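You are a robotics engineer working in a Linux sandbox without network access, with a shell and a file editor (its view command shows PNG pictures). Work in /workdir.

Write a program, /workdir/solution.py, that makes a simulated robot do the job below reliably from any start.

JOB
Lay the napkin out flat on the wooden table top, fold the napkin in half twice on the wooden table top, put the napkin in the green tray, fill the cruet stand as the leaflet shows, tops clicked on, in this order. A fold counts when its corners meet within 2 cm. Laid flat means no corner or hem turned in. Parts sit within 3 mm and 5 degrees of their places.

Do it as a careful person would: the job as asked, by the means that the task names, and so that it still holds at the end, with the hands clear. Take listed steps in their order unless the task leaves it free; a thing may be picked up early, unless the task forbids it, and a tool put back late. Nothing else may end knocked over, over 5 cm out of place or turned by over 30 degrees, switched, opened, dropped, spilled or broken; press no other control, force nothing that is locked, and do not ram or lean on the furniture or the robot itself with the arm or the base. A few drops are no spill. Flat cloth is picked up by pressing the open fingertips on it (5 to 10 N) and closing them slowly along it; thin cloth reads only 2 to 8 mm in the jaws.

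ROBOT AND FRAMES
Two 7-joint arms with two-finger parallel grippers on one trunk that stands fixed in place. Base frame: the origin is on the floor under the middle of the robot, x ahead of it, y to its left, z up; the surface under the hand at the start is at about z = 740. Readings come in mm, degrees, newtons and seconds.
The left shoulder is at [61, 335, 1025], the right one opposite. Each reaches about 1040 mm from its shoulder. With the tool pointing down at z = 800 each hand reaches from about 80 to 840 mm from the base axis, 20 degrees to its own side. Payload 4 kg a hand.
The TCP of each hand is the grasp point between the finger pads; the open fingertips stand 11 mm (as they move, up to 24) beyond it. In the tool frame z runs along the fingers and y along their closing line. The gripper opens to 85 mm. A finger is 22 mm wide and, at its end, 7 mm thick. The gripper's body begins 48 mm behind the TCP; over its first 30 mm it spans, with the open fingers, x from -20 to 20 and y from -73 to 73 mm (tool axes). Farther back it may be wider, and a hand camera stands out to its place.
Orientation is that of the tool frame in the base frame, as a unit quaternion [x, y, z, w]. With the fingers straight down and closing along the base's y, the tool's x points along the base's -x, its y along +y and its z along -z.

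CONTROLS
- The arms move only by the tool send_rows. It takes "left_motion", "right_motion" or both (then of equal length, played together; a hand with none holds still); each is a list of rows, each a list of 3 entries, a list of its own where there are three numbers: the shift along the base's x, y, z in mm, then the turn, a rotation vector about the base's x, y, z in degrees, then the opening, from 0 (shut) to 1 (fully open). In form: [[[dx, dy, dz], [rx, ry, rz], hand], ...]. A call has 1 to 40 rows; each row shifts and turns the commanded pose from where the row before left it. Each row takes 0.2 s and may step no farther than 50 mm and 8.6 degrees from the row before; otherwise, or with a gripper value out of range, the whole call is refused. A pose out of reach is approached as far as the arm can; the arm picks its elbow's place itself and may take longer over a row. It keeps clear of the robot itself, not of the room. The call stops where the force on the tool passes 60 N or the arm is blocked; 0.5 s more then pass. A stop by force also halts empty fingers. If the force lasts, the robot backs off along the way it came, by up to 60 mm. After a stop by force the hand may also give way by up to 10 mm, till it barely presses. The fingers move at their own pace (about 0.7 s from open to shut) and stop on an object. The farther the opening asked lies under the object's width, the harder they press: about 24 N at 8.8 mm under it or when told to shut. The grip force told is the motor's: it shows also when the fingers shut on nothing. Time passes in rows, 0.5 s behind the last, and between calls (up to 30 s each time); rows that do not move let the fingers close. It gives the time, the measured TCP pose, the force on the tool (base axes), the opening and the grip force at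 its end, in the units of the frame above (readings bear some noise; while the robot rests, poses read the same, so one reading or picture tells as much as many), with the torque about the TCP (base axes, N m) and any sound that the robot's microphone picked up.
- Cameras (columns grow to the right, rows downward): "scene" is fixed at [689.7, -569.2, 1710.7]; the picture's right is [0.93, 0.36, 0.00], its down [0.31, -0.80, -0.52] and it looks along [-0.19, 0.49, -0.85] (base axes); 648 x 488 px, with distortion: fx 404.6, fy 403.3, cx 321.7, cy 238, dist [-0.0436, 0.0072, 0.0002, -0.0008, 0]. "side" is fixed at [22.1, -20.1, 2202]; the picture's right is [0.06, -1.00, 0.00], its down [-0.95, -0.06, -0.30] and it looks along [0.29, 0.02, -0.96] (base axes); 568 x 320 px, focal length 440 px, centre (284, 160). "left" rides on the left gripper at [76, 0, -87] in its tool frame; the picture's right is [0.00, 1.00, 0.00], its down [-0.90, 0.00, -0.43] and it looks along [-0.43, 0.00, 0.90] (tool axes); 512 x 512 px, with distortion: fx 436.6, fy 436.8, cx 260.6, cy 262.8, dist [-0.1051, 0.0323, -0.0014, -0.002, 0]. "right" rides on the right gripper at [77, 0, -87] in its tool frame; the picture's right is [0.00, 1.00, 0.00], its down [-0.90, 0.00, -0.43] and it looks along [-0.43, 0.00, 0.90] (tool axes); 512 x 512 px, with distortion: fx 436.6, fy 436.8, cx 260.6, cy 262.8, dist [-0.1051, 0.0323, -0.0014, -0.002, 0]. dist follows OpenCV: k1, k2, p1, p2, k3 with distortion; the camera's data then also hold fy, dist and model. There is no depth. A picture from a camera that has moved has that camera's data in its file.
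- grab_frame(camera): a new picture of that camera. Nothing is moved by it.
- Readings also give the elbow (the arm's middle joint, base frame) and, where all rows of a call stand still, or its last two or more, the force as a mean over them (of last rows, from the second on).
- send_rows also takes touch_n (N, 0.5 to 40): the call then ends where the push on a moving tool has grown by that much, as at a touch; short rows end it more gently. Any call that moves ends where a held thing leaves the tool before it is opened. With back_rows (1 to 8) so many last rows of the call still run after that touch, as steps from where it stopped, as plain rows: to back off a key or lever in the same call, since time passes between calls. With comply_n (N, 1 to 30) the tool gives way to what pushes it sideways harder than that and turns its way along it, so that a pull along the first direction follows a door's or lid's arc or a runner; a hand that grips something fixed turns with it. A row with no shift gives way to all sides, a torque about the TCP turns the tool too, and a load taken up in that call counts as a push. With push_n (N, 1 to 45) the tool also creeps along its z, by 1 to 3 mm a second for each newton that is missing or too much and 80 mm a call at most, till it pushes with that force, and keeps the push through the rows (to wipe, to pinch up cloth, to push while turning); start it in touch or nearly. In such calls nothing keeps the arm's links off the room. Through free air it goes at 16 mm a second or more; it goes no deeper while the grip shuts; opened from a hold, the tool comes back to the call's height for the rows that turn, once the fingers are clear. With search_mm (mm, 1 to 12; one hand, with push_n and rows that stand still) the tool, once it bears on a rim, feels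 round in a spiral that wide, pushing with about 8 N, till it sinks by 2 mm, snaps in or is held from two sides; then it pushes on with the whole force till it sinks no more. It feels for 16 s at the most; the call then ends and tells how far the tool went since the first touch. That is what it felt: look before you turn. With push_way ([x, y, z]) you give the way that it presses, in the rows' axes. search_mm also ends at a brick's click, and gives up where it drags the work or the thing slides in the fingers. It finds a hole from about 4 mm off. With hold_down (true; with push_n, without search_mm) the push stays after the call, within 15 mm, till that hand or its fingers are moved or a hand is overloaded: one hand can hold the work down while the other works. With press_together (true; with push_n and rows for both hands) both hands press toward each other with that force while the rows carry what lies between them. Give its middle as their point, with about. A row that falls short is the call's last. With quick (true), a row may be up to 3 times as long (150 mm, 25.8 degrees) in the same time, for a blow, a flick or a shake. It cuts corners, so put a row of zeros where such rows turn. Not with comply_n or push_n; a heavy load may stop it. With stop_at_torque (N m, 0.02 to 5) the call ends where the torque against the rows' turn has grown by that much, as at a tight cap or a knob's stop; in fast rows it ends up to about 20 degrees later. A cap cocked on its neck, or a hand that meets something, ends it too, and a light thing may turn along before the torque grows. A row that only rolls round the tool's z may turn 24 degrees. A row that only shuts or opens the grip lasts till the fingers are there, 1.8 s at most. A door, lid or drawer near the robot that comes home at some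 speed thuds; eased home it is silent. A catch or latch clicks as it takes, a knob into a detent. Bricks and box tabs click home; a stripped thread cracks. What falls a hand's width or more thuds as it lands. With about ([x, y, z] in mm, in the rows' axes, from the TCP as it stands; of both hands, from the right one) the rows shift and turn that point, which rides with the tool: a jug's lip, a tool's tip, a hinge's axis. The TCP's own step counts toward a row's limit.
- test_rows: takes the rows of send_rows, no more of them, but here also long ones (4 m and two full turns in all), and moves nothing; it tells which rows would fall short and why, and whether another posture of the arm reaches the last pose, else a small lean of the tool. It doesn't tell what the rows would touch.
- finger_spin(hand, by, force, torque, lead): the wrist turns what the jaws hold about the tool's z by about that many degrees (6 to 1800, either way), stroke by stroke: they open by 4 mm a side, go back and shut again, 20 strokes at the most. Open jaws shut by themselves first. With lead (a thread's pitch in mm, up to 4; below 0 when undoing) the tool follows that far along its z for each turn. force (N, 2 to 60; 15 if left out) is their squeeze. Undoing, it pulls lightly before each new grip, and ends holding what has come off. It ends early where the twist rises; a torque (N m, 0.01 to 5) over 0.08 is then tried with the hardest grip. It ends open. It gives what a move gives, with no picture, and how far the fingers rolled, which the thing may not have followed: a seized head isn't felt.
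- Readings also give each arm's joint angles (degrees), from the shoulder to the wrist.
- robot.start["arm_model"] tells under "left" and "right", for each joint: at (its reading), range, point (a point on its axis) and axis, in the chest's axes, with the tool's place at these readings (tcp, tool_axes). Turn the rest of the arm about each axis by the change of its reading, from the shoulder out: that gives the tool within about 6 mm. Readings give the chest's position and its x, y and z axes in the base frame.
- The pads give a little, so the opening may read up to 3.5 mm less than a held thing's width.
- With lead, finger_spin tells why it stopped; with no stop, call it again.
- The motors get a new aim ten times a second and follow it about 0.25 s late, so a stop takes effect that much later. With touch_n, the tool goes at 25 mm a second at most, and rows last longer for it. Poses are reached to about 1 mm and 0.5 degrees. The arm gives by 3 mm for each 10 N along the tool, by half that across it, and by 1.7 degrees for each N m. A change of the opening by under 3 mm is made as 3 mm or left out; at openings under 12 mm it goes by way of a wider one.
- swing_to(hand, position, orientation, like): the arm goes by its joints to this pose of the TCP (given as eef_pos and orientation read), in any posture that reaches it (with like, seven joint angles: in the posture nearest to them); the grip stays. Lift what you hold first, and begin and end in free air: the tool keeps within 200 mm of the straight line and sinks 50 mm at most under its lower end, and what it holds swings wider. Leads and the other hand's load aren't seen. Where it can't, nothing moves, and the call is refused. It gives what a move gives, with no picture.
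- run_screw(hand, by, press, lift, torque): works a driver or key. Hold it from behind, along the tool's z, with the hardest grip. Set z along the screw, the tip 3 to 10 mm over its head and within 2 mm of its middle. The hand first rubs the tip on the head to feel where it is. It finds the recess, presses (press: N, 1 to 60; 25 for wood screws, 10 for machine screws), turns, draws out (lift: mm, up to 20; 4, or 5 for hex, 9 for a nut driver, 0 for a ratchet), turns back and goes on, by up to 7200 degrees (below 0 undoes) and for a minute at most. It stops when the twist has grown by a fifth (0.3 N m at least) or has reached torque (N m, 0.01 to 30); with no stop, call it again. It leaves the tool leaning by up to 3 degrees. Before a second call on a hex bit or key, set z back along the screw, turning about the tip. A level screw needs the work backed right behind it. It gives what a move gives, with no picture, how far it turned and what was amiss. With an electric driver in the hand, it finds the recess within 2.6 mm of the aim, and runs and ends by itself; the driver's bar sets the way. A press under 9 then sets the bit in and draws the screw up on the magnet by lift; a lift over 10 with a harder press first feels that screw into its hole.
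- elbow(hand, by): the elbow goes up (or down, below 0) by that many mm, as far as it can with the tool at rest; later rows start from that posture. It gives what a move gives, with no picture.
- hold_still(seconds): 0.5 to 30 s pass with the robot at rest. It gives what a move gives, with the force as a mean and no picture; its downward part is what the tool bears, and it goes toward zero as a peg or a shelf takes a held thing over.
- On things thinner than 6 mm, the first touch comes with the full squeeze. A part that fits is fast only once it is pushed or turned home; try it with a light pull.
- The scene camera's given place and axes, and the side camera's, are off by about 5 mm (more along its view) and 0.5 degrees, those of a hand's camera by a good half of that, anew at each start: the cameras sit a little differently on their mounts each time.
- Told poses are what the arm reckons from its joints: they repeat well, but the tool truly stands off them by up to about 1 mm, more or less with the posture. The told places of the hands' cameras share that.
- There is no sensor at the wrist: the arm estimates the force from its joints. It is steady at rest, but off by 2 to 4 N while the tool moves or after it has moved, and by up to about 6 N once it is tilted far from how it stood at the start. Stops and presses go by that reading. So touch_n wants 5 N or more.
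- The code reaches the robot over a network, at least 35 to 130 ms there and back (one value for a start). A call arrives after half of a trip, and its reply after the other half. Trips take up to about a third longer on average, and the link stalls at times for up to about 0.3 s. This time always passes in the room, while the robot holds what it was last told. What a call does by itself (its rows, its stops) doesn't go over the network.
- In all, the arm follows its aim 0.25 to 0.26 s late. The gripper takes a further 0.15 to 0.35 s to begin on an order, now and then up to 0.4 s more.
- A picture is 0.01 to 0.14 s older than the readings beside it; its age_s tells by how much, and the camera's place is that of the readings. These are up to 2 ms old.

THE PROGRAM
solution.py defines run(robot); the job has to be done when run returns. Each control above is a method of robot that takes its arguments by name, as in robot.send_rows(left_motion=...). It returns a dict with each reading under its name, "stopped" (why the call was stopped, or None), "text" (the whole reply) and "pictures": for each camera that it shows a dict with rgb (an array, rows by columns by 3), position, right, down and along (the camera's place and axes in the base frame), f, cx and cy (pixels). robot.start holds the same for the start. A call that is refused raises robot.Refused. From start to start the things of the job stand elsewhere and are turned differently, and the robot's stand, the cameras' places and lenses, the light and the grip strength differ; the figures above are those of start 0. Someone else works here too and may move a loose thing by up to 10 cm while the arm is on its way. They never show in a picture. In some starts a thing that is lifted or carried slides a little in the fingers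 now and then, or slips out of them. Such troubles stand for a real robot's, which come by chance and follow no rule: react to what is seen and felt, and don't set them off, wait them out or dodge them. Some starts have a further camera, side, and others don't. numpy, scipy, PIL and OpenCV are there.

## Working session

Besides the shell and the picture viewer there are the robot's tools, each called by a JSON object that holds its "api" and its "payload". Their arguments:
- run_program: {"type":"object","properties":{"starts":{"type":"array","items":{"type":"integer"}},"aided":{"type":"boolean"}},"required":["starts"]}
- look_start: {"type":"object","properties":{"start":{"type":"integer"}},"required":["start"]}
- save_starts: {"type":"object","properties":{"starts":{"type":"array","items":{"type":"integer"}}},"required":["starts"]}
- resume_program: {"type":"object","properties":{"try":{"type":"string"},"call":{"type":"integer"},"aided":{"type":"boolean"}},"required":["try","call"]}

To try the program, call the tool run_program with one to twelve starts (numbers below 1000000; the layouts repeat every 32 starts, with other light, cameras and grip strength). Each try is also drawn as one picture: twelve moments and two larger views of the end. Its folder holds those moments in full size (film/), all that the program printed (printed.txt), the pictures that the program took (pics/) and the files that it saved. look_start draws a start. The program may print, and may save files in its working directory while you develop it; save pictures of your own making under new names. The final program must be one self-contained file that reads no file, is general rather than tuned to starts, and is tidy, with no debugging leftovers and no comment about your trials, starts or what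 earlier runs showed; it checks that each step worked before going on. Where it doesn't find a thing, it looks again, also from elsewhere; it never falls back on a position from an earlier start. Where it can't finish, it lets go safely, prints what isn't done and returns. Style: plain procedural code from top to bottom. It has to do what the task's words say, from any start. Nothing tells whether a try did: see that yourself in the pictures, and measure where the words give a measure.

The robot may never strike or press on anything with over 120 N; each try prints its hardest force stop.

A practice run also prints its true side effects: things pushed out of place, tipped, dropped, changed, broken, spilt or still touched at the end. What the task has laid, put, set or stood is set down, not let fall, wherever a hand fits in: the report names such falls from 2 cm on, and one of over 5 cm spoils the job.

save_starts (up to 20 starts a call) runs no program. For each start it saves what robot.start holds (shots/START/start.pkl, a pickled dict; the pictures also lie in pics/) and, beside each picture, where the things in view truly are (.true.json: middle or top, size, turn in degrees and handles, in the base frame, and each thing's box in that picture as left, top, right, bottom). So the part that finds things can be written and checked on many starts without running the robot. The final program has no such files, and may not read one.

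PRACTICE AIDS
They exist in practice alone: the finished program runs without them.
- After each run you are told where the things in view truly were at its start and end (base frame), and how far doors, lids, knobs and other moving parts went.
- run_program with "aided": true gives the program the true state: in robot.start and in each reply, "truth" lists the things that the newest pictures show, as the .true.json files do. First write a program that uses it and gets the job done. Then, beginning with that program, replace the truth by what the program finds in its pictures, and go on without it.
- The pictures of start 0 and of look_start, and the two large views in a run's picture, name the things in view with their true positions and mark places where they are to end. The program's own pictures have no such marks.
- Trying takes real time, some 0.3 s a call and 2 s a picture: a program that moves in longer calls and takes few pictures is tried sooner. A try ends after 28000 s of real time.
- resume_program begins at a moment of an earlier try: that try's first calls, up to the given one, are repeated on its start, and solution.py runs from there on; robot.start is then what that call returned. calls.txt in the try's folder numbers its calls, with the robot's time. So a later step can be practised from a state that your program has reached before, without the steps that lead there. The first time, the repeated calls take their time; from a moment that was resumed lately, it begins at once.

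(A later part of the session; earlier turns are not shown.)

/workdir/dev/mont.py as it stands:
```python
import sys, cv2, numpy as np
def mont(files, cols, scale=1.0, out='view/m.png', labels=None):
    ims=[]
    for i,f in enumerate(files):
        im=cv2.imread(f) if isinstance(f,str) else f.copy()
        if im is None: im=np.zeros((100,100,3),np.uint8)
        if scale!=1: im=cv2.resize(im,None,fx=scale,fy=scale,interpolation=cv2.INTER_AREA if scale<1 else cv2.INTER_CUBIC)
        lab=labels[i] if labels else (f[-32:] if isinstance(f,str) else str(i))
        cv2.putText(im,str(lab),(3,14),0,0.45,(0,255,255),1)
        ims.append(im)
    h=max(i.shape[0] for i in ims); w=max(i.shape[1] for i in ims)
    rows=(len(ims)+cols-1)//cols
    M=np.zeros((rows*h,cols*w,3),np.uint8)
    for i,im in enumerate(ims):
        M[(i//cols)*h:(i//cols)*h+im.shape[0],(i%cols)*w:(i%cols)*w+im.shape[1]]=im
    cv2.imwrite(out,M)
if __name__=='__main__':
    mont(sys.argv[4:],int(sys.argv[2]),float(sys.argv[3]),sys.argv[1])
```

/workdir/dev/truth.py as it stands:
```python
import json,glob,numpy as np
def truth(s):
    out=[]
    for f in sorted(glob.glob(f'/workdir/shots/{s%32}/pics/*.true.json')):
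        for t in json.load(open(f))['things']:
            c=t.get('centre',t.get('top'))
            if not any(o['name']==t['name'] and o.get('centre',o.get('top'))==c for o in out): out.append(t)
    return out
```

```bash
cd /workdir; sed -n 1,75p dev/p4_survey.py; cat dev/labbase.py dev/lab.sh dev/nl.py dev/ed.py; nproc; python3 dev/nl.py 038 | cut -c1-420
```

```text
# ---------------------------------------------------------------- keeping track of things

# The least score at which a thing counts as seen.
SURE = {"cruet": 0.4, "shaker": 0.42, "top": 0.62, "pourer": 0.5, "stand": 0.16}
# Places over the table, from the board's middle, from which the right camera looks for things.
VIEWPOINTS = [(40, -220), (40, 120), (-90, -60), (190, -120), (-90, -330), (20, 330), (190, -380)]
REST = {"left": np.array([480.0, 400.0, 1050.0]), "right": np.array([480.0, -430.0, 1050.0])}


def rest(hand):
    """Takes an empty hand to its place of rest, and its arm back to a plain posture if it has wound itself up."""
    state["grip"][hand] = FULL_OPENING
    stuck = travel(hand, REST[hand], tool_axes(0.0))
    if stuck:
        withdraw(hand, max(1020 - position(hand)[2], 0))
    joints = reading(hand, "joint angles")
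    if (stuck or min(joints[1], joints[5]) < 0 or abs(joints[4]) > 100) and position(hand)[2] > 960:
        pose = {"position": REST[hand].tolist(), "orientation": Rotation.from_matrix(tool_axes(0.0)).as_quat().tolist()}
        state["reply"] = state["robot"].swing_to(hand=hand, **pose, like=[0, 20, 0, 80, 0, 80, 0])


def view_from(hand, xy, away=490.0, yaw=None, aslant=0.0):
    """A picture of a place on the table from above, or `aslant` from the left, as nearly as the arm allows."""
    state["grip"][hand] = FULL_OPENING
    outward = direction(bearing(hand, xy))
    for tilt in sorted(range(-45, 46, 5), key=abs):
        lean = -outward * tilt - [0, aslant]
        pose = looking_down(at_height(xy, TABLE) - away * tool_axes(0.0, lean)[:, 2], heading(outward) if yaw is None else yaw, lean)
        if comfortable(hand, *pose) and hand_room([pose], FULL_OPENING) > 20 and not travel(hand, *pose):
            break
    return look(hand)


def look_closely(point, yaw, ignore=(), load=None):
    """A picture of a point from the nearest that has room, with the camera on the side `yaw` if it can be."""
    poses = []
    for swing in sorted(range(-180, 180, 30), key=abs):
        for away in (170, 230):
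            axes = tool_axes(yaw + swing)
            for _ in range(3):
                axes = eased("right", point - axes @ [-40, 0, away], axes)[1]
            pose = point - axes @ [-40, 0, away], axes
            if comfortable("right", *pose):
                poses.append((min(hand_room([pose], state["grip"]["right"], ignore, load), 20), pose))
    for _, pose in sorted(poses, key=lambda entry: -entry[0])[:6]:
        stopped = travel("right", *pose, ignore=ignore, load=load)
        if stopped != OUT_OF_REACH:
            if stopped and load is not None:
                raise Lost
            return look("right")
    raise Unfinished("a thing lies out of the right hand's reach")


def sightings(pictures, name):
    """The places where the pictures show a loose part of this name's kind, the surest first."""
    places = [middle_of(name)[:2]] if name in state else []
    places += [place for picture in pictures for place in likely_places(picture, name)]
    avoid = [(state["stand"]["foot"], STAND[0] / 2)] if "stand" in state else []
    found = []
    for part in find_part(pictures, name, places, avoid):
        part["middle"] = part["foot"] + part["axis"] * MIDDLE[KINDS[name]]
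        if part["score"] > SURE[KINDS[name]] and all(distance(part["middle"], other["middle"]) > 16 for other in found):
            found.append(part)
    return found


def twin_of(name):
    return next((other for other in KINDS if other != name and KINDS[other] == KINDS[name] and name.split()[1] == other.split()[1]
                 and KINDS[name] in ("top", "pourer")), None)


def note_parts(pictures):
    """Notes where the pictures show the parts that are still loose."""
FIX={128:[(475,-275,0),(421,302,-1),(702,-42,0)],130:[(425,-425,0),(332,219,0),(657,-259,-2)],133:[(475,-325,0),(379,282,-3),(690,-160,3)],134:[(475,-375,0),(388,253,11),(712,-111,-7)],136:[(525,-325,0),(442,267,-5),(719,-80,0)],138:[(425,-375,0),(328,274,8),(649,-172,2)],140:[(525,-275,0),(417,305,-6),(710,-58,0)],142:[(475,-375,0),(385,245,-17),(693,-130,-2)],149:[(525,-325,0),(458,308,2),(764,-84,12)],152:[(575,-425,0),(472,190,0),(776,-175,-1)],155:[(425,-425,0),(353,199,-6),(638,-195,-4)]}
PLY={134: [3, 2, 1, 0], 136: [3, 2, 1, 0], 138: [3, 2, 1, 0], 149: [3, 2, 1, 0]}
def own():
    return np.array(true_of('napkin')[0]['own_corners'])
def tips(tag,cams=('scene',)):
    for c in cams: X['tag']=tag+'-'+c; state['robot'].grab_frame(camera=c)
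    if not true_of('napkin'): return log('  TIP',tag,'unseen')
    C=own(); out=[]
    for h in HANDS:
        A=orientation(h); t=position(h)+A[:,2]*FINGERS; k=X.setdefault('k'+h,int(np.argmin(np.linalg.norm(C-t,axis=1))))
        o=A[:,1]*np.sign(A[:,1]@(t-position(HANDS[h=='left']))); f=np.cross(o,UP)*SIDE[h]; d=C[k]-t
        out.append(f"{h[0]}{k} out {d@o:.0f} fwd {d@f:.0f} up {d[2]:.0f} z{t[2]-740:.0f} o{opening(h)} |")
    log('  TIP',tag,X['file'][:4],*out)
def ply(tag,cams=('scene',)):
    for c in cams: X['tag']=tag+'-'+c; state['robot'].grab_frame(camera=c)
    if not true_of('napkin'): return log('  PLY',tag,'unseen')
    C=own()[X['ply']]; m=C[1]*[1,1,0]+[0,0,740]
    log('  PLY',tag,X['file'][:4],'B',m[:2].round(),*(f"{n}{(c-m).round().astype(int).tolist()}".replace(' ','') for n,c in zip('ABCD',C)),'max',round(max(distance(a,b) for a in C for b in C)),[opening(h) for h in HANDS])
def run(robot):
    resumed(robot,*FIX[START]); state['dropped']=[]; X['ply']=PLY.get(START); guarded(job)
    print(''.join(l for l in open('log.txt') if not l.startswith('    ')))

def strip():
    c=as_rectangle(S:=see_napkin(work_middle()+[0,60]))[0]; closed,loose=(hem_middle(S['picture'],*c[p]) for p in([2,3],[0,1])); ply('strip')
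    return closed,loose,unit(closed-loose),heading(closed-loose),np.array([work_middle()[0],c.mean(0)[1]])
def xp(hand,tip,yaw,pitch,width,force=8,away=0):
    pose=tip_pose(hand,at_height(tip,TABLE),yaw,-pitch,fingers=fingertip_reach(width)+.7)
    if come_over({hand:(pose[0]-pose[1][:,2]*40+at_height(direction(yaw)*away,0),pose[1])},width,15):
        move(hand,pose[0]-pose[1][:,2]*18,pose[1],speed=15); ply('over',(hand,)); pinch_up({hand:pose},width,force=force); ply('pinched',(hand,))
    else: log('  no way')
def finish(left,right,turns,middle,lag=0,hang=135):
    centre,span,angle=(left+right)/2,distance(left,right),heading(left-right); start,end=middle-[165,0],middle+[110,0]
    follow(route([pair_at(centre,TABLE+60,angle,span,turns,lag=lag),pair_at(centre-[30,0],TABLE+170,angle,span,turns,lag=lag)],20))
    follow(route([pair_at(start,TABLE+170,90,span*1.015,turns,lag=lag)],25)); ply('hang2',('right','scene'))
    lay_down(start,end,TABLE,hang,90,span*1.015,turns,lag=lag); ply('laid2',('right',))
    clear_off(); s=see_napkin(middle+[35,0]); ply('FOLDED'); return s
def snap(tag,cams=('scene','left','right')):
    for c in cams: X['tag']=tag+'-'+c; state['robot'].grab_frame(camera=c)
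    if not true_of('napkin'): return log('  AT',tag,'unseen')
    log('  AT',tag,X['file'][:4],*(f"{n}{(c-[0,0,740]).round().astype(int).tolist()}".replace(' ','') for n,c in zip('ABCD',own()[X['ply']])),*(f"{h[0]}{(position(h)+orientation(h)[:,2]*24-[0,0,740]).round().astype(int).tolist()}o{opening(h)}".replace(' ','') for h in HANDS),f"gap {gap_between({h:(position(h),orientation(h)) for h in HANDS},20):.0f} c{X['calls']}")
def cs(a): return direction(a)
def tip(h): return position(h)+orientation(h)[:,2]*24
def at_tip(p,yaw,lean): A=tool_axes(yaw,lean); return np.asarray(p,float)-A[:,2]*24,A
def intool(h,k):
    return ((own()[X['ply']][k]-tip(h))@orientation(h)).round().tolist()
def hook(name,f):
    g=globals()[name]
    def h(*a,**k): f('pre',*a); r=g(*a,**k); f('post',*a); return r
    globals()[name]=h
def drag(hand,hold,facing,points,trail=125,flip=180,pitch=0,cams=('scene','left')):
    here=at_height(hold,6); out=[]
    for p in points:
        p=np.array(p,float); n=int(np.linalg.norm(p-here)/14)+1; step=(p-here)/n; L=[]
        for i in range(n):
            here=here+step; facing+=np.degrees(step[:2]@direction(facing+90)/trail)
            L.append({hand:tip_pose(hand,here+UP*TABLE,facing-flip,pitch)})
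        follow(route(L,20)); snap(f'drag{facing:.0f}',cams)
#!/bin/bash
# lab.sh START 'python body of job()'
cd /workdir; (cat dev/labbase.py; echo "START=$1"; echo "def job():"; echo "$2" | sed 's/^/    /') > dev/x7.py; dev/build.sh x7
import sys,re,glob
for d in sorted(glob.glob(f'/workdir/runs/{sys.argv[1]}_*'),key=lambda d:int(d.split('start')[1])):
    if len(sys.argv)>2 and d.split('start')[1] not in sys.argv[2:]: continue
    out=[]
    for l in open(d+'/log.txt'):
        l=l.strip()
        if l.startswith('SEE'): m=re.match(r'SEE n(\d+).png (.*?) +st',l); out.append(f'[{m[2]}]')
        elif l.startswith('holds'): w=l.split(); out.append(w[1]+(('+' if w[5]=='1' else '-') if len(w)>2 else ''))
        elif l.startswith(('smooth','fetch','fold_','put_in')): out.append(l.split()[0].replace('_napkin','').replace('fold_','F').upper()[:5])
        elif l.startswith('pinch') and ' o0.' in l: out.append('miss')
        elif l.startswith('MEET'): out.append('meet'+l.split()[1][0])
        elif l.startswith(('DONE','UNFIN','CRASH','Not done')): out.append('\n   <'+l[:110]+'>')
    print(d.split('/')[-1],' '.join(out))
def edit(f):
    global s,F
    F='/workdir/dev/'+f; s=open(F).read()
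def save(): open(F,'w').write(s)
def rep(a,b):
    global s
    assert s.count(a)==1,(s.count(a),a)
    s=s.replace(a,b)
def block(start,end,new):
    global s
    i=s.index(start); j=s.index(end,i) if end else len(s)
    s=s[:i]+new+s[j:]
2
038_start128 
   <DONE first_look t15 real 33> [0.32] 
   <DONE clear_work_area t82 real 145> [0.34] CC+ [0.92] SMOOT [0.96] SMOOT [0.97] CC- [0.96] SMOOT [0.98] CC- [0.96] SMOOT [0.98] CC- [0.97] CC+ [0.98] 
   <UNFINISHED job time cap>
038_start130 
   <DONE first_look t15 real 33> [0.35] 
   <DONE clear_work_area t82 real 138> [0.35] CC- [0.47] CC+ [0.35] CC+ [0.35] CC- [0.37] CC+ [0.67] CC+ [0.88] CC- [0.92] SMOOT [0.92] 
   <UNFINISHED job time cap>
038_start133 
   <DONE first_look t15 real 33> [0.37] 
   <DONE clear_work_area t71 real 114> [0.37] CC- [0.4] CC+ [0.96] SMOOT [0.98] CC+ miss [0.92] SMOOT [0.96] SMOOT [0.96] CC+ [0.94] SMOOT [0.94] CC+ miss [0.94] SMOOT [0.98] 
   <UNFINISHED job time cap>
038_start134 
   <DONE first_look t15 real 33> [0.35] 
   <DONE clear_work_area t81 real 136> [0.35] CC+ [0.97] FFIRS [0.51 gaps 5,6] FSECO [0.5 gaps 5,6] [0.51 gaps 4,6] [0.29 gaps 8,21] meetF [0.29 gaps 8,21] PUT_I [0.31 gaps 16,27] meetF 
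   <DONE job t275 real 788>
038_start136 
   <DONE first_look t14 real 32> [0.29] 
   <DONE clear_work_area t62 real 116> [0.29] CC+ [0.95] SMOOT [0.98] FFIRS [0.52 gaps 4,11] FSECO [0.52 gaps 4,12] [0.52 gaps 2,12] [0.25 gap 24] meetF [0.25 gap 24] PUT_I [0.28 gap 27] meetF 
   <DONE job t284 real 776>
038_start138 
   <DONE first_look t14 real 31> [0.37] 
   <DONE clear_work_area t91 real 144> [0.37] CC+ [0.93] SMOOT [0.96] CC+ miss [0.96] SMOOT [0.98] FFIRS [0.49 gaps 3,5] FSECO [0.5 gaps 3,6] [0.5 gaps 3,6] [0.25 gap 16] meetT [0.25 gap 16] PUT_I [0.27 gap 32] meetF 
   <DONE job t359 real 941>
038_start140 
   <DONE first_look t14 real 32> [0.33] 
   <DONE clear_work_area t79 real 146> [0.34] CC+ [0.84] SMOOT [0.8] CC+ [0.95] SMOOT [0.99] CC+ [0.97] CC+ miss [0.94] SMOOT [0.96] CC+ [0.93] SMOOT [0.98] 
   <UNFINISHED job time cap>
038_start142 
   <DONE first_look t14 real 34> [0.38] 
   <DONE clear_work_area t80 real 131> [0.38] CC+ [0.96] SMOOT [0.98] CC+ miss [0.93] SMOOT [0.97] CC- [0.97] CC- [0.94] SMOOT [0.93] CC- [0.93] SMOOT [0.93] 
   <UNFINISHED job time cap>
038_start146 
   <DONE first_look t14 real 29> [0.38] 
   <DONE clear_work_area t82 real 201> [0.48] None FETCH [0.26] aC+ [0.57] CC- [0.88] SMOOT [0.83] CC+ [0.87] SMOOT [0.88] CC+ [0.88] SMOOT [0.88] 
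   <UNFINISHED job time cap>
038_start149 
   <DONE first_look t14 real 30> [0.34] 
   <DONE clear_work_area t63 real 105> [0.34] CC+ [0.95] SMOOT [0.98] FFIRS [0.5 gaps 3,6] FSECO [0.5 gaps 3,4] [0.49 gaps 3,4] [0.28 gaps 7,29] meetF [0.28 gaps 7,29] PUT_I [0.29 gaps 1,24] meetF 
   <DONE job t275 real 798>
038_start152 
   <DONE first_look t15 real 32> [0.35] 
   <DONE clear_work_area t91 real 150> [0.35] CC+ [0.92] SMOOT [0.94] CC- [0.92] SMOOT [0.98] FFIRS [0.3 gaps 11,26] FSECO [0.36 gaps 36,40] [0.38 gaps 31,48] [0.25] meetF [0.25] PUT_I [0.24] meetF 
   <DONE job t386 real 1068>
038_start155 
   <DONE first_look t15 real 34> [0.27] 
   <DONE clear_work_area t69 real 125> [0.28] CC- [0.42] CC+ [0.71] CC+ [0.78] CC+ [0.69] CC+ [0.76] CC- [0.77] CC- [0.74] CC+ [0.91] SMOOT [0.85] 
   <UNFINISHED job time cap>
```

```bash
cd /workdir; F=""; for s in 128 133 138 140 142 152; do F="$F $(ls runs/038_start$s/n*.png | sed -n 2,5p | tr '\n' ' ')"; done; python3 dev/mont.py view/a.png 4 0.9 $F
```

```text
(no output)
```

View /workdir/view/a.png

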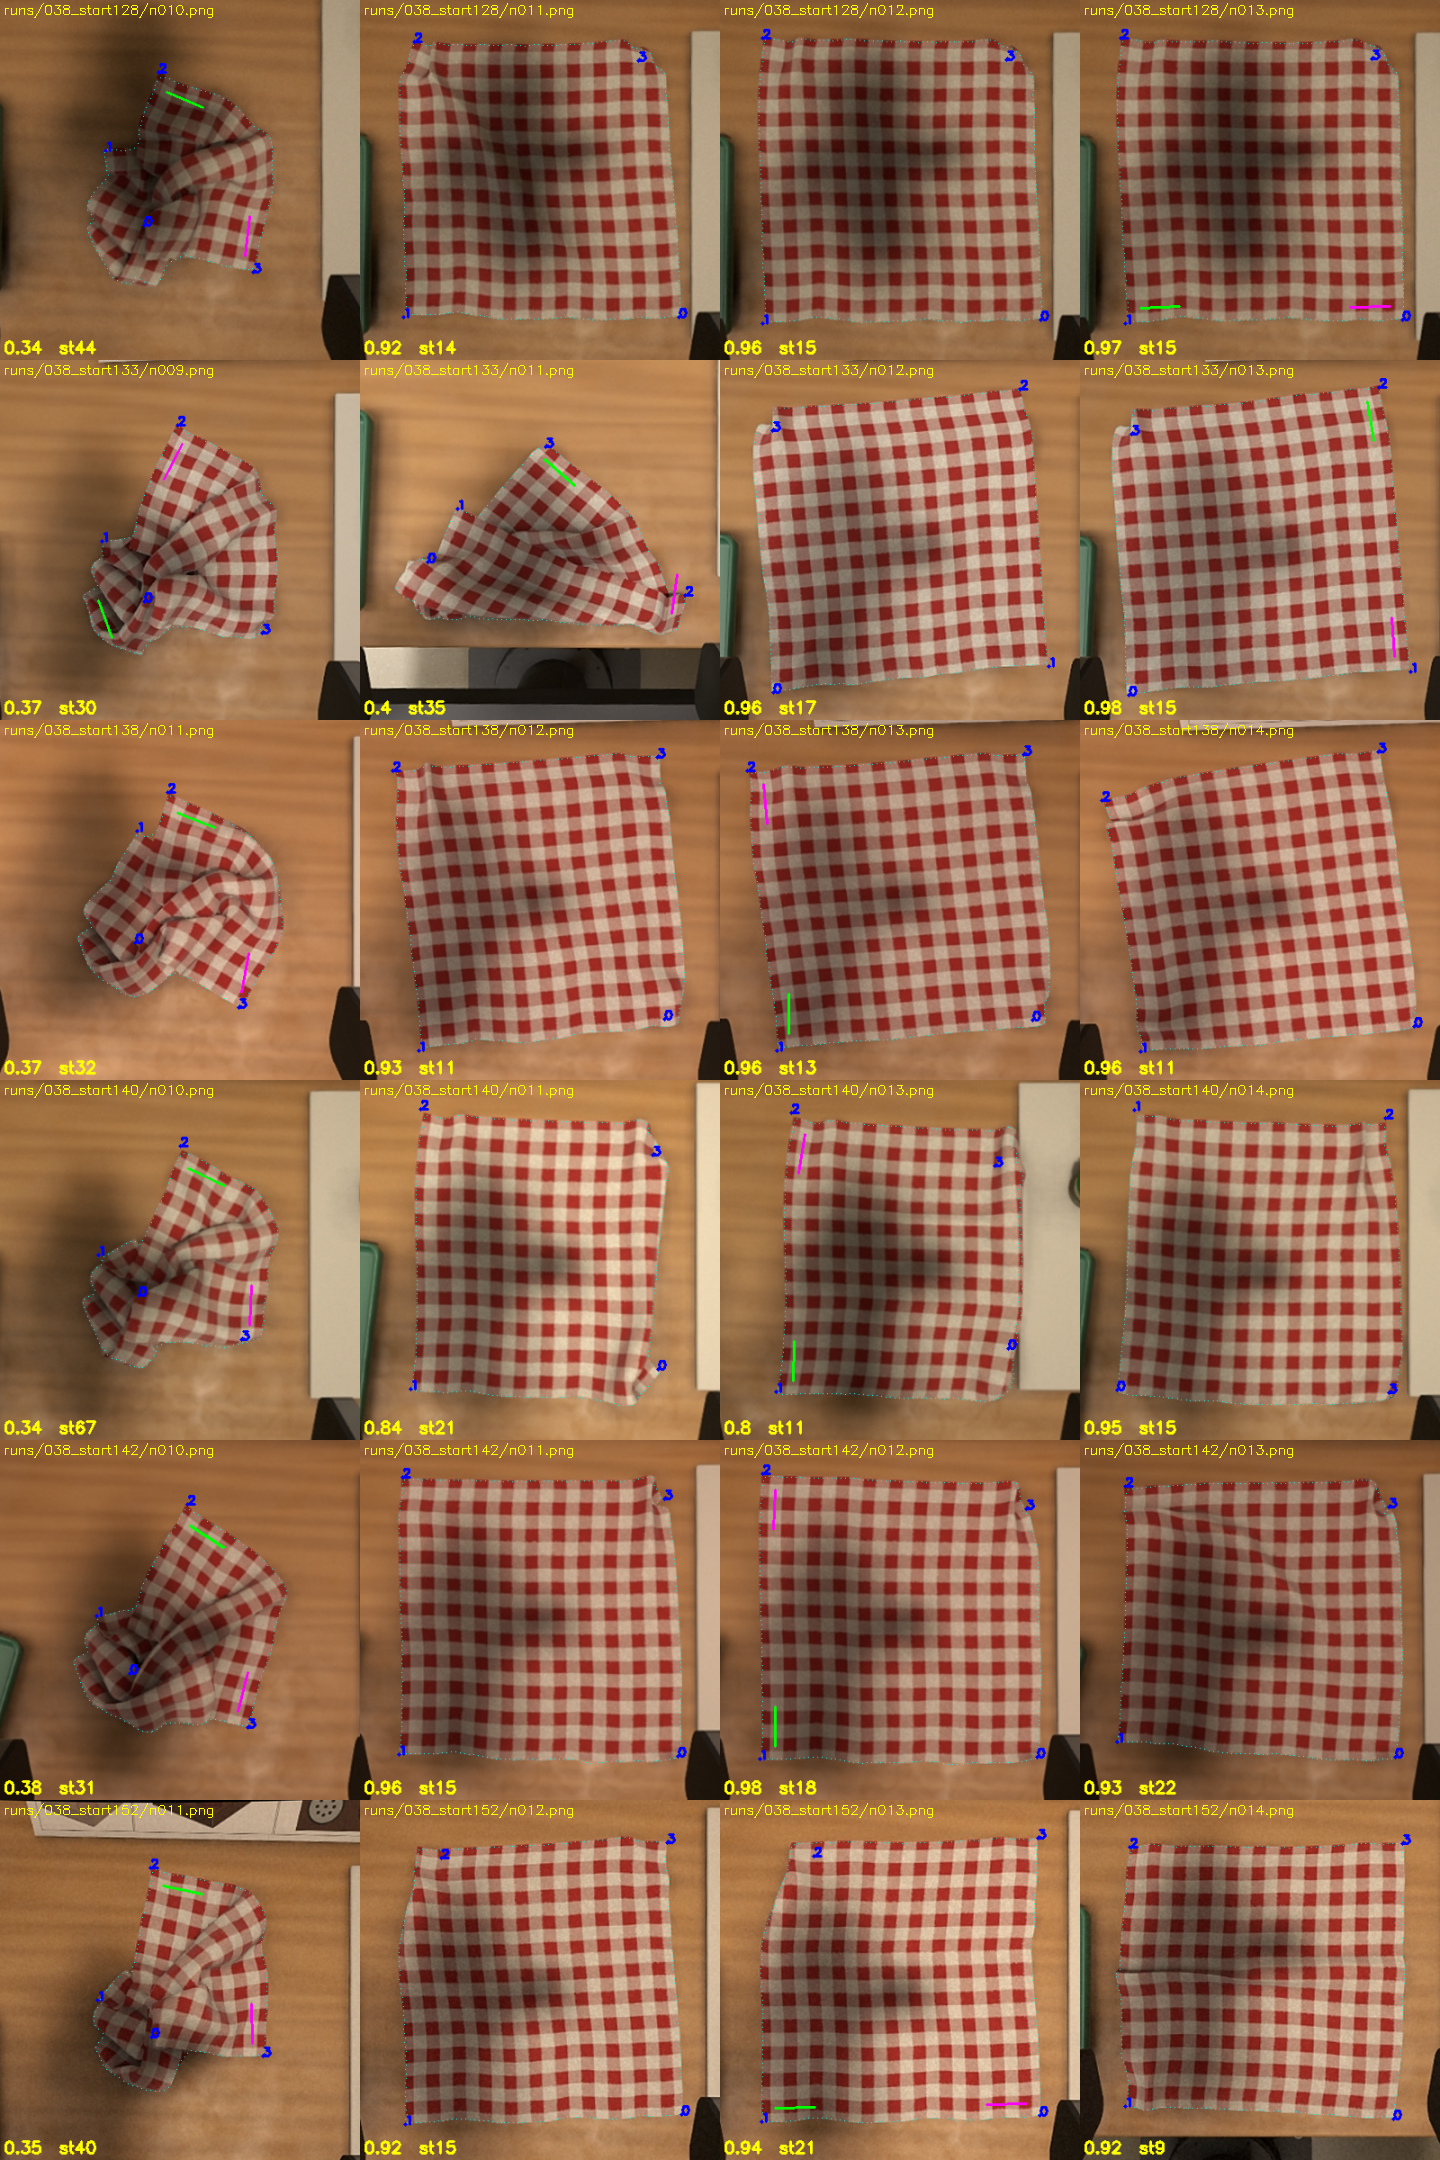

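```bash
cd /workdir; grep -n "def plan_view" -A16 dev/p3_find.py; grep -n "def on_table" -A8 dev/p3_find.py; sed -n 75,170p dev/p4_survey.py; cat dev/x8.py | head -30; cat dev/v.py
```

```text
183:def plan_view(pictures, name, middle, reach, z, cell):
184-    """A cue as seen from straight above, and the places of its cells."""
185-    offsets = np.arange(-reach, reach + 1, cell)
186-    places = np.stack(np.meshgrid(middle[0] + offsets, middle[1] + offsets, [z], indexing="ij"), -1)[:, :, 0]
187-    pixels = [project(picture, places) for picture in pictures]
188-    clear = [sample(picture["clear"], pixel) for picture, pixel in zip(pictures, pixels)]
189-    total = sum(sample(softened(picture, name, 1.0), pixel) * seen for picture, pixel, seen in zip(pictures, pixels, clear))
190-    return total / (sum(clear) + 1e-3), places
191-
192-
193-def find_patch(pictures, colour, size, z, near, reach, yaws):
194-    """A level rectangle of one colour on the wood, within reach of a point."""
195-    layer, places = plan_view(pictures, colour, near, reach + 250, z, 5)
196-    inner, outer = (ndimage.uniform_filter(layer, (size[:2] + margin) // 5) for margin in (0, 60))
197-    fit = (2.2 * inner - 1.5 * outer) * (np.abs(places[..., :2] - near).max(-1) <= reach)
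198-    middle = places.reshape(-1, 3)[np.argmax(fit)]
199-    edges = outline(size[0] / 2, size[1] / 2, z - TABLE)
88:def on_table(points):
89-    """Whether points lie on the free table top, in front of the leaflet or beside it."""
90-    table = box_distance(points[..., :2] - state["board"]["foot"][:2] - TABLE_MIDDLE, TABLE_SIZE / 2) < 0
91-    behind = local(state["leaflet"], points)
92-    return table & ((behind[..., 0] < 0) | (np.abs(behind[..., 1]) > LEAFLET_WIDTH / 2))
93-
94-
95-def likely_places(picture, name):
96-    """Places on the table where the cue of a part is strongest."""
    """Notes where the pictures show the parts that are still loose."""
    loose = [name for name in KINDS if name not in state["placed"]]
    for name in loose:
        twins = [other for other in loose if other in (name, twin_of(name))]
        if name == twins[0]:
            found = sightings(pictures, name)
            for other in twins:
                state.pop(other, None)
            state.update(zip(twins, found))


def note_stand(stand):
    """Keeps the count of the wells as the stand is seen anew."""
    if "stand" in state:
        stand["yaw"] = state["stand"]["yaw"] + wrap(stand["yaw"] - state["stand"]["yaw"], 90)
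    state["stand"] = stand
    for name in state["placed"]:
        state[name] = {"foot": seat_of(name), "axis": UP}


def survey(wanted=(), pictures=()):
    """Looks over the table, and on from other places as long as a wanted thing is missing."""
    pictures = list(pictures)
    for count, offset in enumerate(VIEWPOINTS, 1):
        pictures.append(view_from("right", state["board"]["foot"][:2] + offset))
        if count >= 2:
            stand = search_stand(pictures)
            if stand["score"] > SURE["stand"]:
                note_stand(stand)
            note_parts(pictures)
            if all(name in state for name in wanted):
                return pictures
    raise Unfinished("not found: " + ", ".join(name for name in wanted if name not in state))


def first_look():
    """Finds the board, the tray and the leaflet from high above, then all the loose things."""
    follow(path_to({"left": (np.array([450.0, 200.0, 1200.0]), tool_axes(bearing("left", [450, 200]))),
                    "right": (np.array([450.0, -450.0, 1200.0]), tool_axes(bearing("right", [450, -450])))}))
    for hand in HANDS:
        raise_elbow(hand)
    pictures = []
    for x, left, right in ((570, 130, -500), (600, 230, -380), (570, 40, -600)):
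        follow(path_to({"left": looking_down(np.array([x, left, 1400.0])), "right": looking_down(np.array([x, right, 1400.0]))}))
        pictures += [look(hand) for hand in HANDS]
        state["board"] = find_patch(pictures, "grey", BOARD, TABLE + BOARD[2], np.array([500, -375]), 200, (-4, 0, 4))
        near = state["board"]["foot"][:2] + [-80, 610]
        state["tray"] = find_patch(pictures, "tray", TRAY, TABLE + TRAY[2] - 2, near, 150, range(-30, 31, 5))
        state["leaflet"] = find_leaflet(pictures)
        if all(state[name]["score"] > 0.45 for name in ("board", "tray", "leaflet")):
            break
    else:
        raise Unfinished("the board, the tray or the leaflet was not found")
    rest("left")
    survey((), pictures)


def locate(name, yaw):
    """Fixes the place of a loose part from close by; searches for it if it is no longer where it was."""
    state["grip"]["right"] = FULL_OPENING
    for _ in range(5):
        if name not in state:
            survey([name])
        expected, twin = middle_of(name), twin_of(name)
        found = sightings([look_closely(expected, yaw)], name)
        if twin in state and len(found) == 1 and distance(found[0]["middle"], middle_of(twin)) < 12 < distance(found[0]["middle"], expected):
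            found = []
        if not found:
            del state[name]
            continue
        found.sort(key=lambda part: distance(part["middle"], expected))
        state[name] = found[0]
        if len(found) > 1 and twin and twin not in state["placed"]:
            state[twin] = found[1]
        if distance(found[0]["middle"], expected) < 35:
            return
    raise Unfinished(f"the {name} was not found")


def locate_stand(yaw, ignore=(), load=None):
    """Fixes the stand's place from close by; with a load in the hand it only notes a clear change."""
    for _ in range(4):
        expected = state["stand"]
        pictures = [look_closely(expected["foot"] + UP * (STAND[2] + 40 * bool(state["placed"])), yaw, ignore, load)]
        stand = find_stand(pictures, grid_about(expected["foot"], 8, 4, expected["yaw"] + np.arange(-4, 5, 4)))
        wider = find_stand(pictures, grid_about(expected["foot"], 112, 7, range(0, 90, 9))) if stand["score"] < 0.22 else stand
        if wider["score"] > max(stand["score"] + 0.05, SURE["stand"]):
            note_stand(wider)
        elif stand["score"] > SURE["stand"] or load is not None:
            if load is None:
                note_stand(stand)
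            return
        else:
            survey()
            yaw += 60
    raise Unfinished("the stand was not found")
def own():
    return np.array(true_of('napkin')[0]['own_corners'])
def ply(tag,cams=('scene',)):
    for c in cams: X['tag']=tag+'-'+c; state['robot'].grab_frame(camera=c)
    if not true_of('napkin'): return log('  PLY',tag,'unseen')
    C=own()[X['ply']]; m=C[1]*[1,1,0]+[0,0,740]
    log('  PLY',tag,X['file'][:4],'B',m[:2].round(),*(f"{n}{(c-m).round().astype(int).tolist()}".replace(' ','') for n,c in zip('ABCD',C)),'max',round(max(distance(a,b) for a in C for b in C)),[opening(h) for h in HANDS])
def true_margin(shape):
    c=as_rectangle(shape)[0]; u=unit(c[2:4].mean(0)-c[:2].mean(0)); A,B,C,D=np.array(shape['truth']['own_corners'])[X['ply']][:,:2]
    log('  MARGIN',shape['file'],'far',((A-B)@u).round(1),'near',((D-C)@u).round(1),'along',(A-B)[0].round(),(D-C)[0].round(),'width',distance(c[2:4].mean(0),c[:2].mean(0)).__round__())
    return ((A-B)+(D-C))@u/2
def fold_first(shape):
    middle, corners = work_middle(), as_rectangle(shape)[0]
    T=np.array(shape['truth']['own_corners']); X['ply']=[int(np.argmin(np.linalg.norm(T[:,:2]-corners[k],axis=1))) for k in (1,2,3,0)]
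    far, near = (hem_middle(shape["picture"], *corners[pair]) for pair in ([1, 2], [3, 0]))
    centre, span, start, end = (far + near) / 2 - [0,X['off']], distance(far, near) - 32, middle - [0, 140], middle + [0, 125]
    stages = [(centre, TABLE, heading(far - near)), (start, TABLE + 165, 0), (end, TABLE, 0)]
    _, ((_, _, angle), (_, _, square), _), turns = both_ways(stages, span, (0, 180), 38)
    if pinch(pair_at(centre, TABLE, angle, span, turns), 38):
        follow(route([pair_at(centre - [0, 30], TABLE + 170, angle, span, turns)], 20)); ply('hang1')
        lay_down(start, end, TABLE, 135, square, span * 1.02, turns); ply('laid1')
        clear_off()
    return see_napkin(middle)
def draw_top_layer(shape,by):
    c=as_rectangle(shape)[0]; closed,loose=c[2:4].mean(0),c[:2].mean(0); u=unit(closed-loose)
    spot=closed-u*(40 if by>0 else 110)
    pose=tip_pose('left',at_height(spot,TABLE+6),heading(u)-180,fingers=fingertip_reach(FULL_OPENING))
    if come_over({'left':pose},FULL_OPENING,25):
        move('left',*pose,speed=10)
        set_grip(['left'],[FULL_OPENING]*5,push_n=4); p=position('left')
import glob,json,numpy as np,cv2,sys,time
src=''.join(open(f).read() for f in sorted(glob.glob('/workdir/dev/p[0-8]*.py')))
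exec(src,globals())
RUNS=sorted({p.split('/')[-1] for p in glob.glob('/workdir/runs/020_*')},key=lambda r:int(r.split('start')[1]))
def raw(f):
    c=json.load(open(f[:-4]+'.json')); c['rgb']=cv2.imread(f)[:,:,::-1].copy(); return c
def pic(f,hand=None):
    c=raw(f); tr=c.pop('truth',None); hand=hand or c.get('hand') or ('left' if 'overL' in f or 'tray' in f else 'right')
    p=prepared(c,hand,np.array(c['tcp']),np.array(c['axes']),c['opening']); p['truth']=tr or []; p['file']=f; return p
def files(run,tag=''): return sorted(glob.glob(f'/workdir/runs/{run}/x*{tag}*.png'))
def begin(run):
    state.clear(); state['cameras']={}
    return [pic(f) for f in files(run,'over')]
def thing(p,name): return [t for t in p['truth'] if t['name']==name]
def crop(p,centre,half=40,scale=4,marks=(),gain=1.0):
    u,v=project(p,centre); h=int(half); M=np.array([[scale,0,-(u-h)*scale],[0,scale,-(v-h)*scale]],float)
    im=cv2.warpAffine(np.clip(p['rgb'][:,:,::-1]*gain,0,255).astype(np.uint8),M,(2*h*scale,2*h*scale),flags=cv2.INTER_CUBIC)
    for pts,col in marks:
        for q in project(p,np.asarray(pts,float).reshape(-1,3)): cv2.circle(im,tuple(np.round(M@[*q,1]).astype(int).tolist()),1,col,-1)
    return im
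from mont import mont
from truth import truth
np.set_printoptions(suppress=True,linewidth=170,precision=1)
def tr0(run,name): return [t for t in truth(int(run.split('start')[1])) if t['name']==name]
def fixtures(P):
    b=state['board']=find_patch(P,'grey',BOARD,748,np.array([500,-375]),160,[-4,0,4])
    state['tray']=find_patch(P,'tray',TRAY,760,b['foot'][:2]+[-80,610],120,range(-20,21,5)); state['leaflet']=find_leaflet(P)
```

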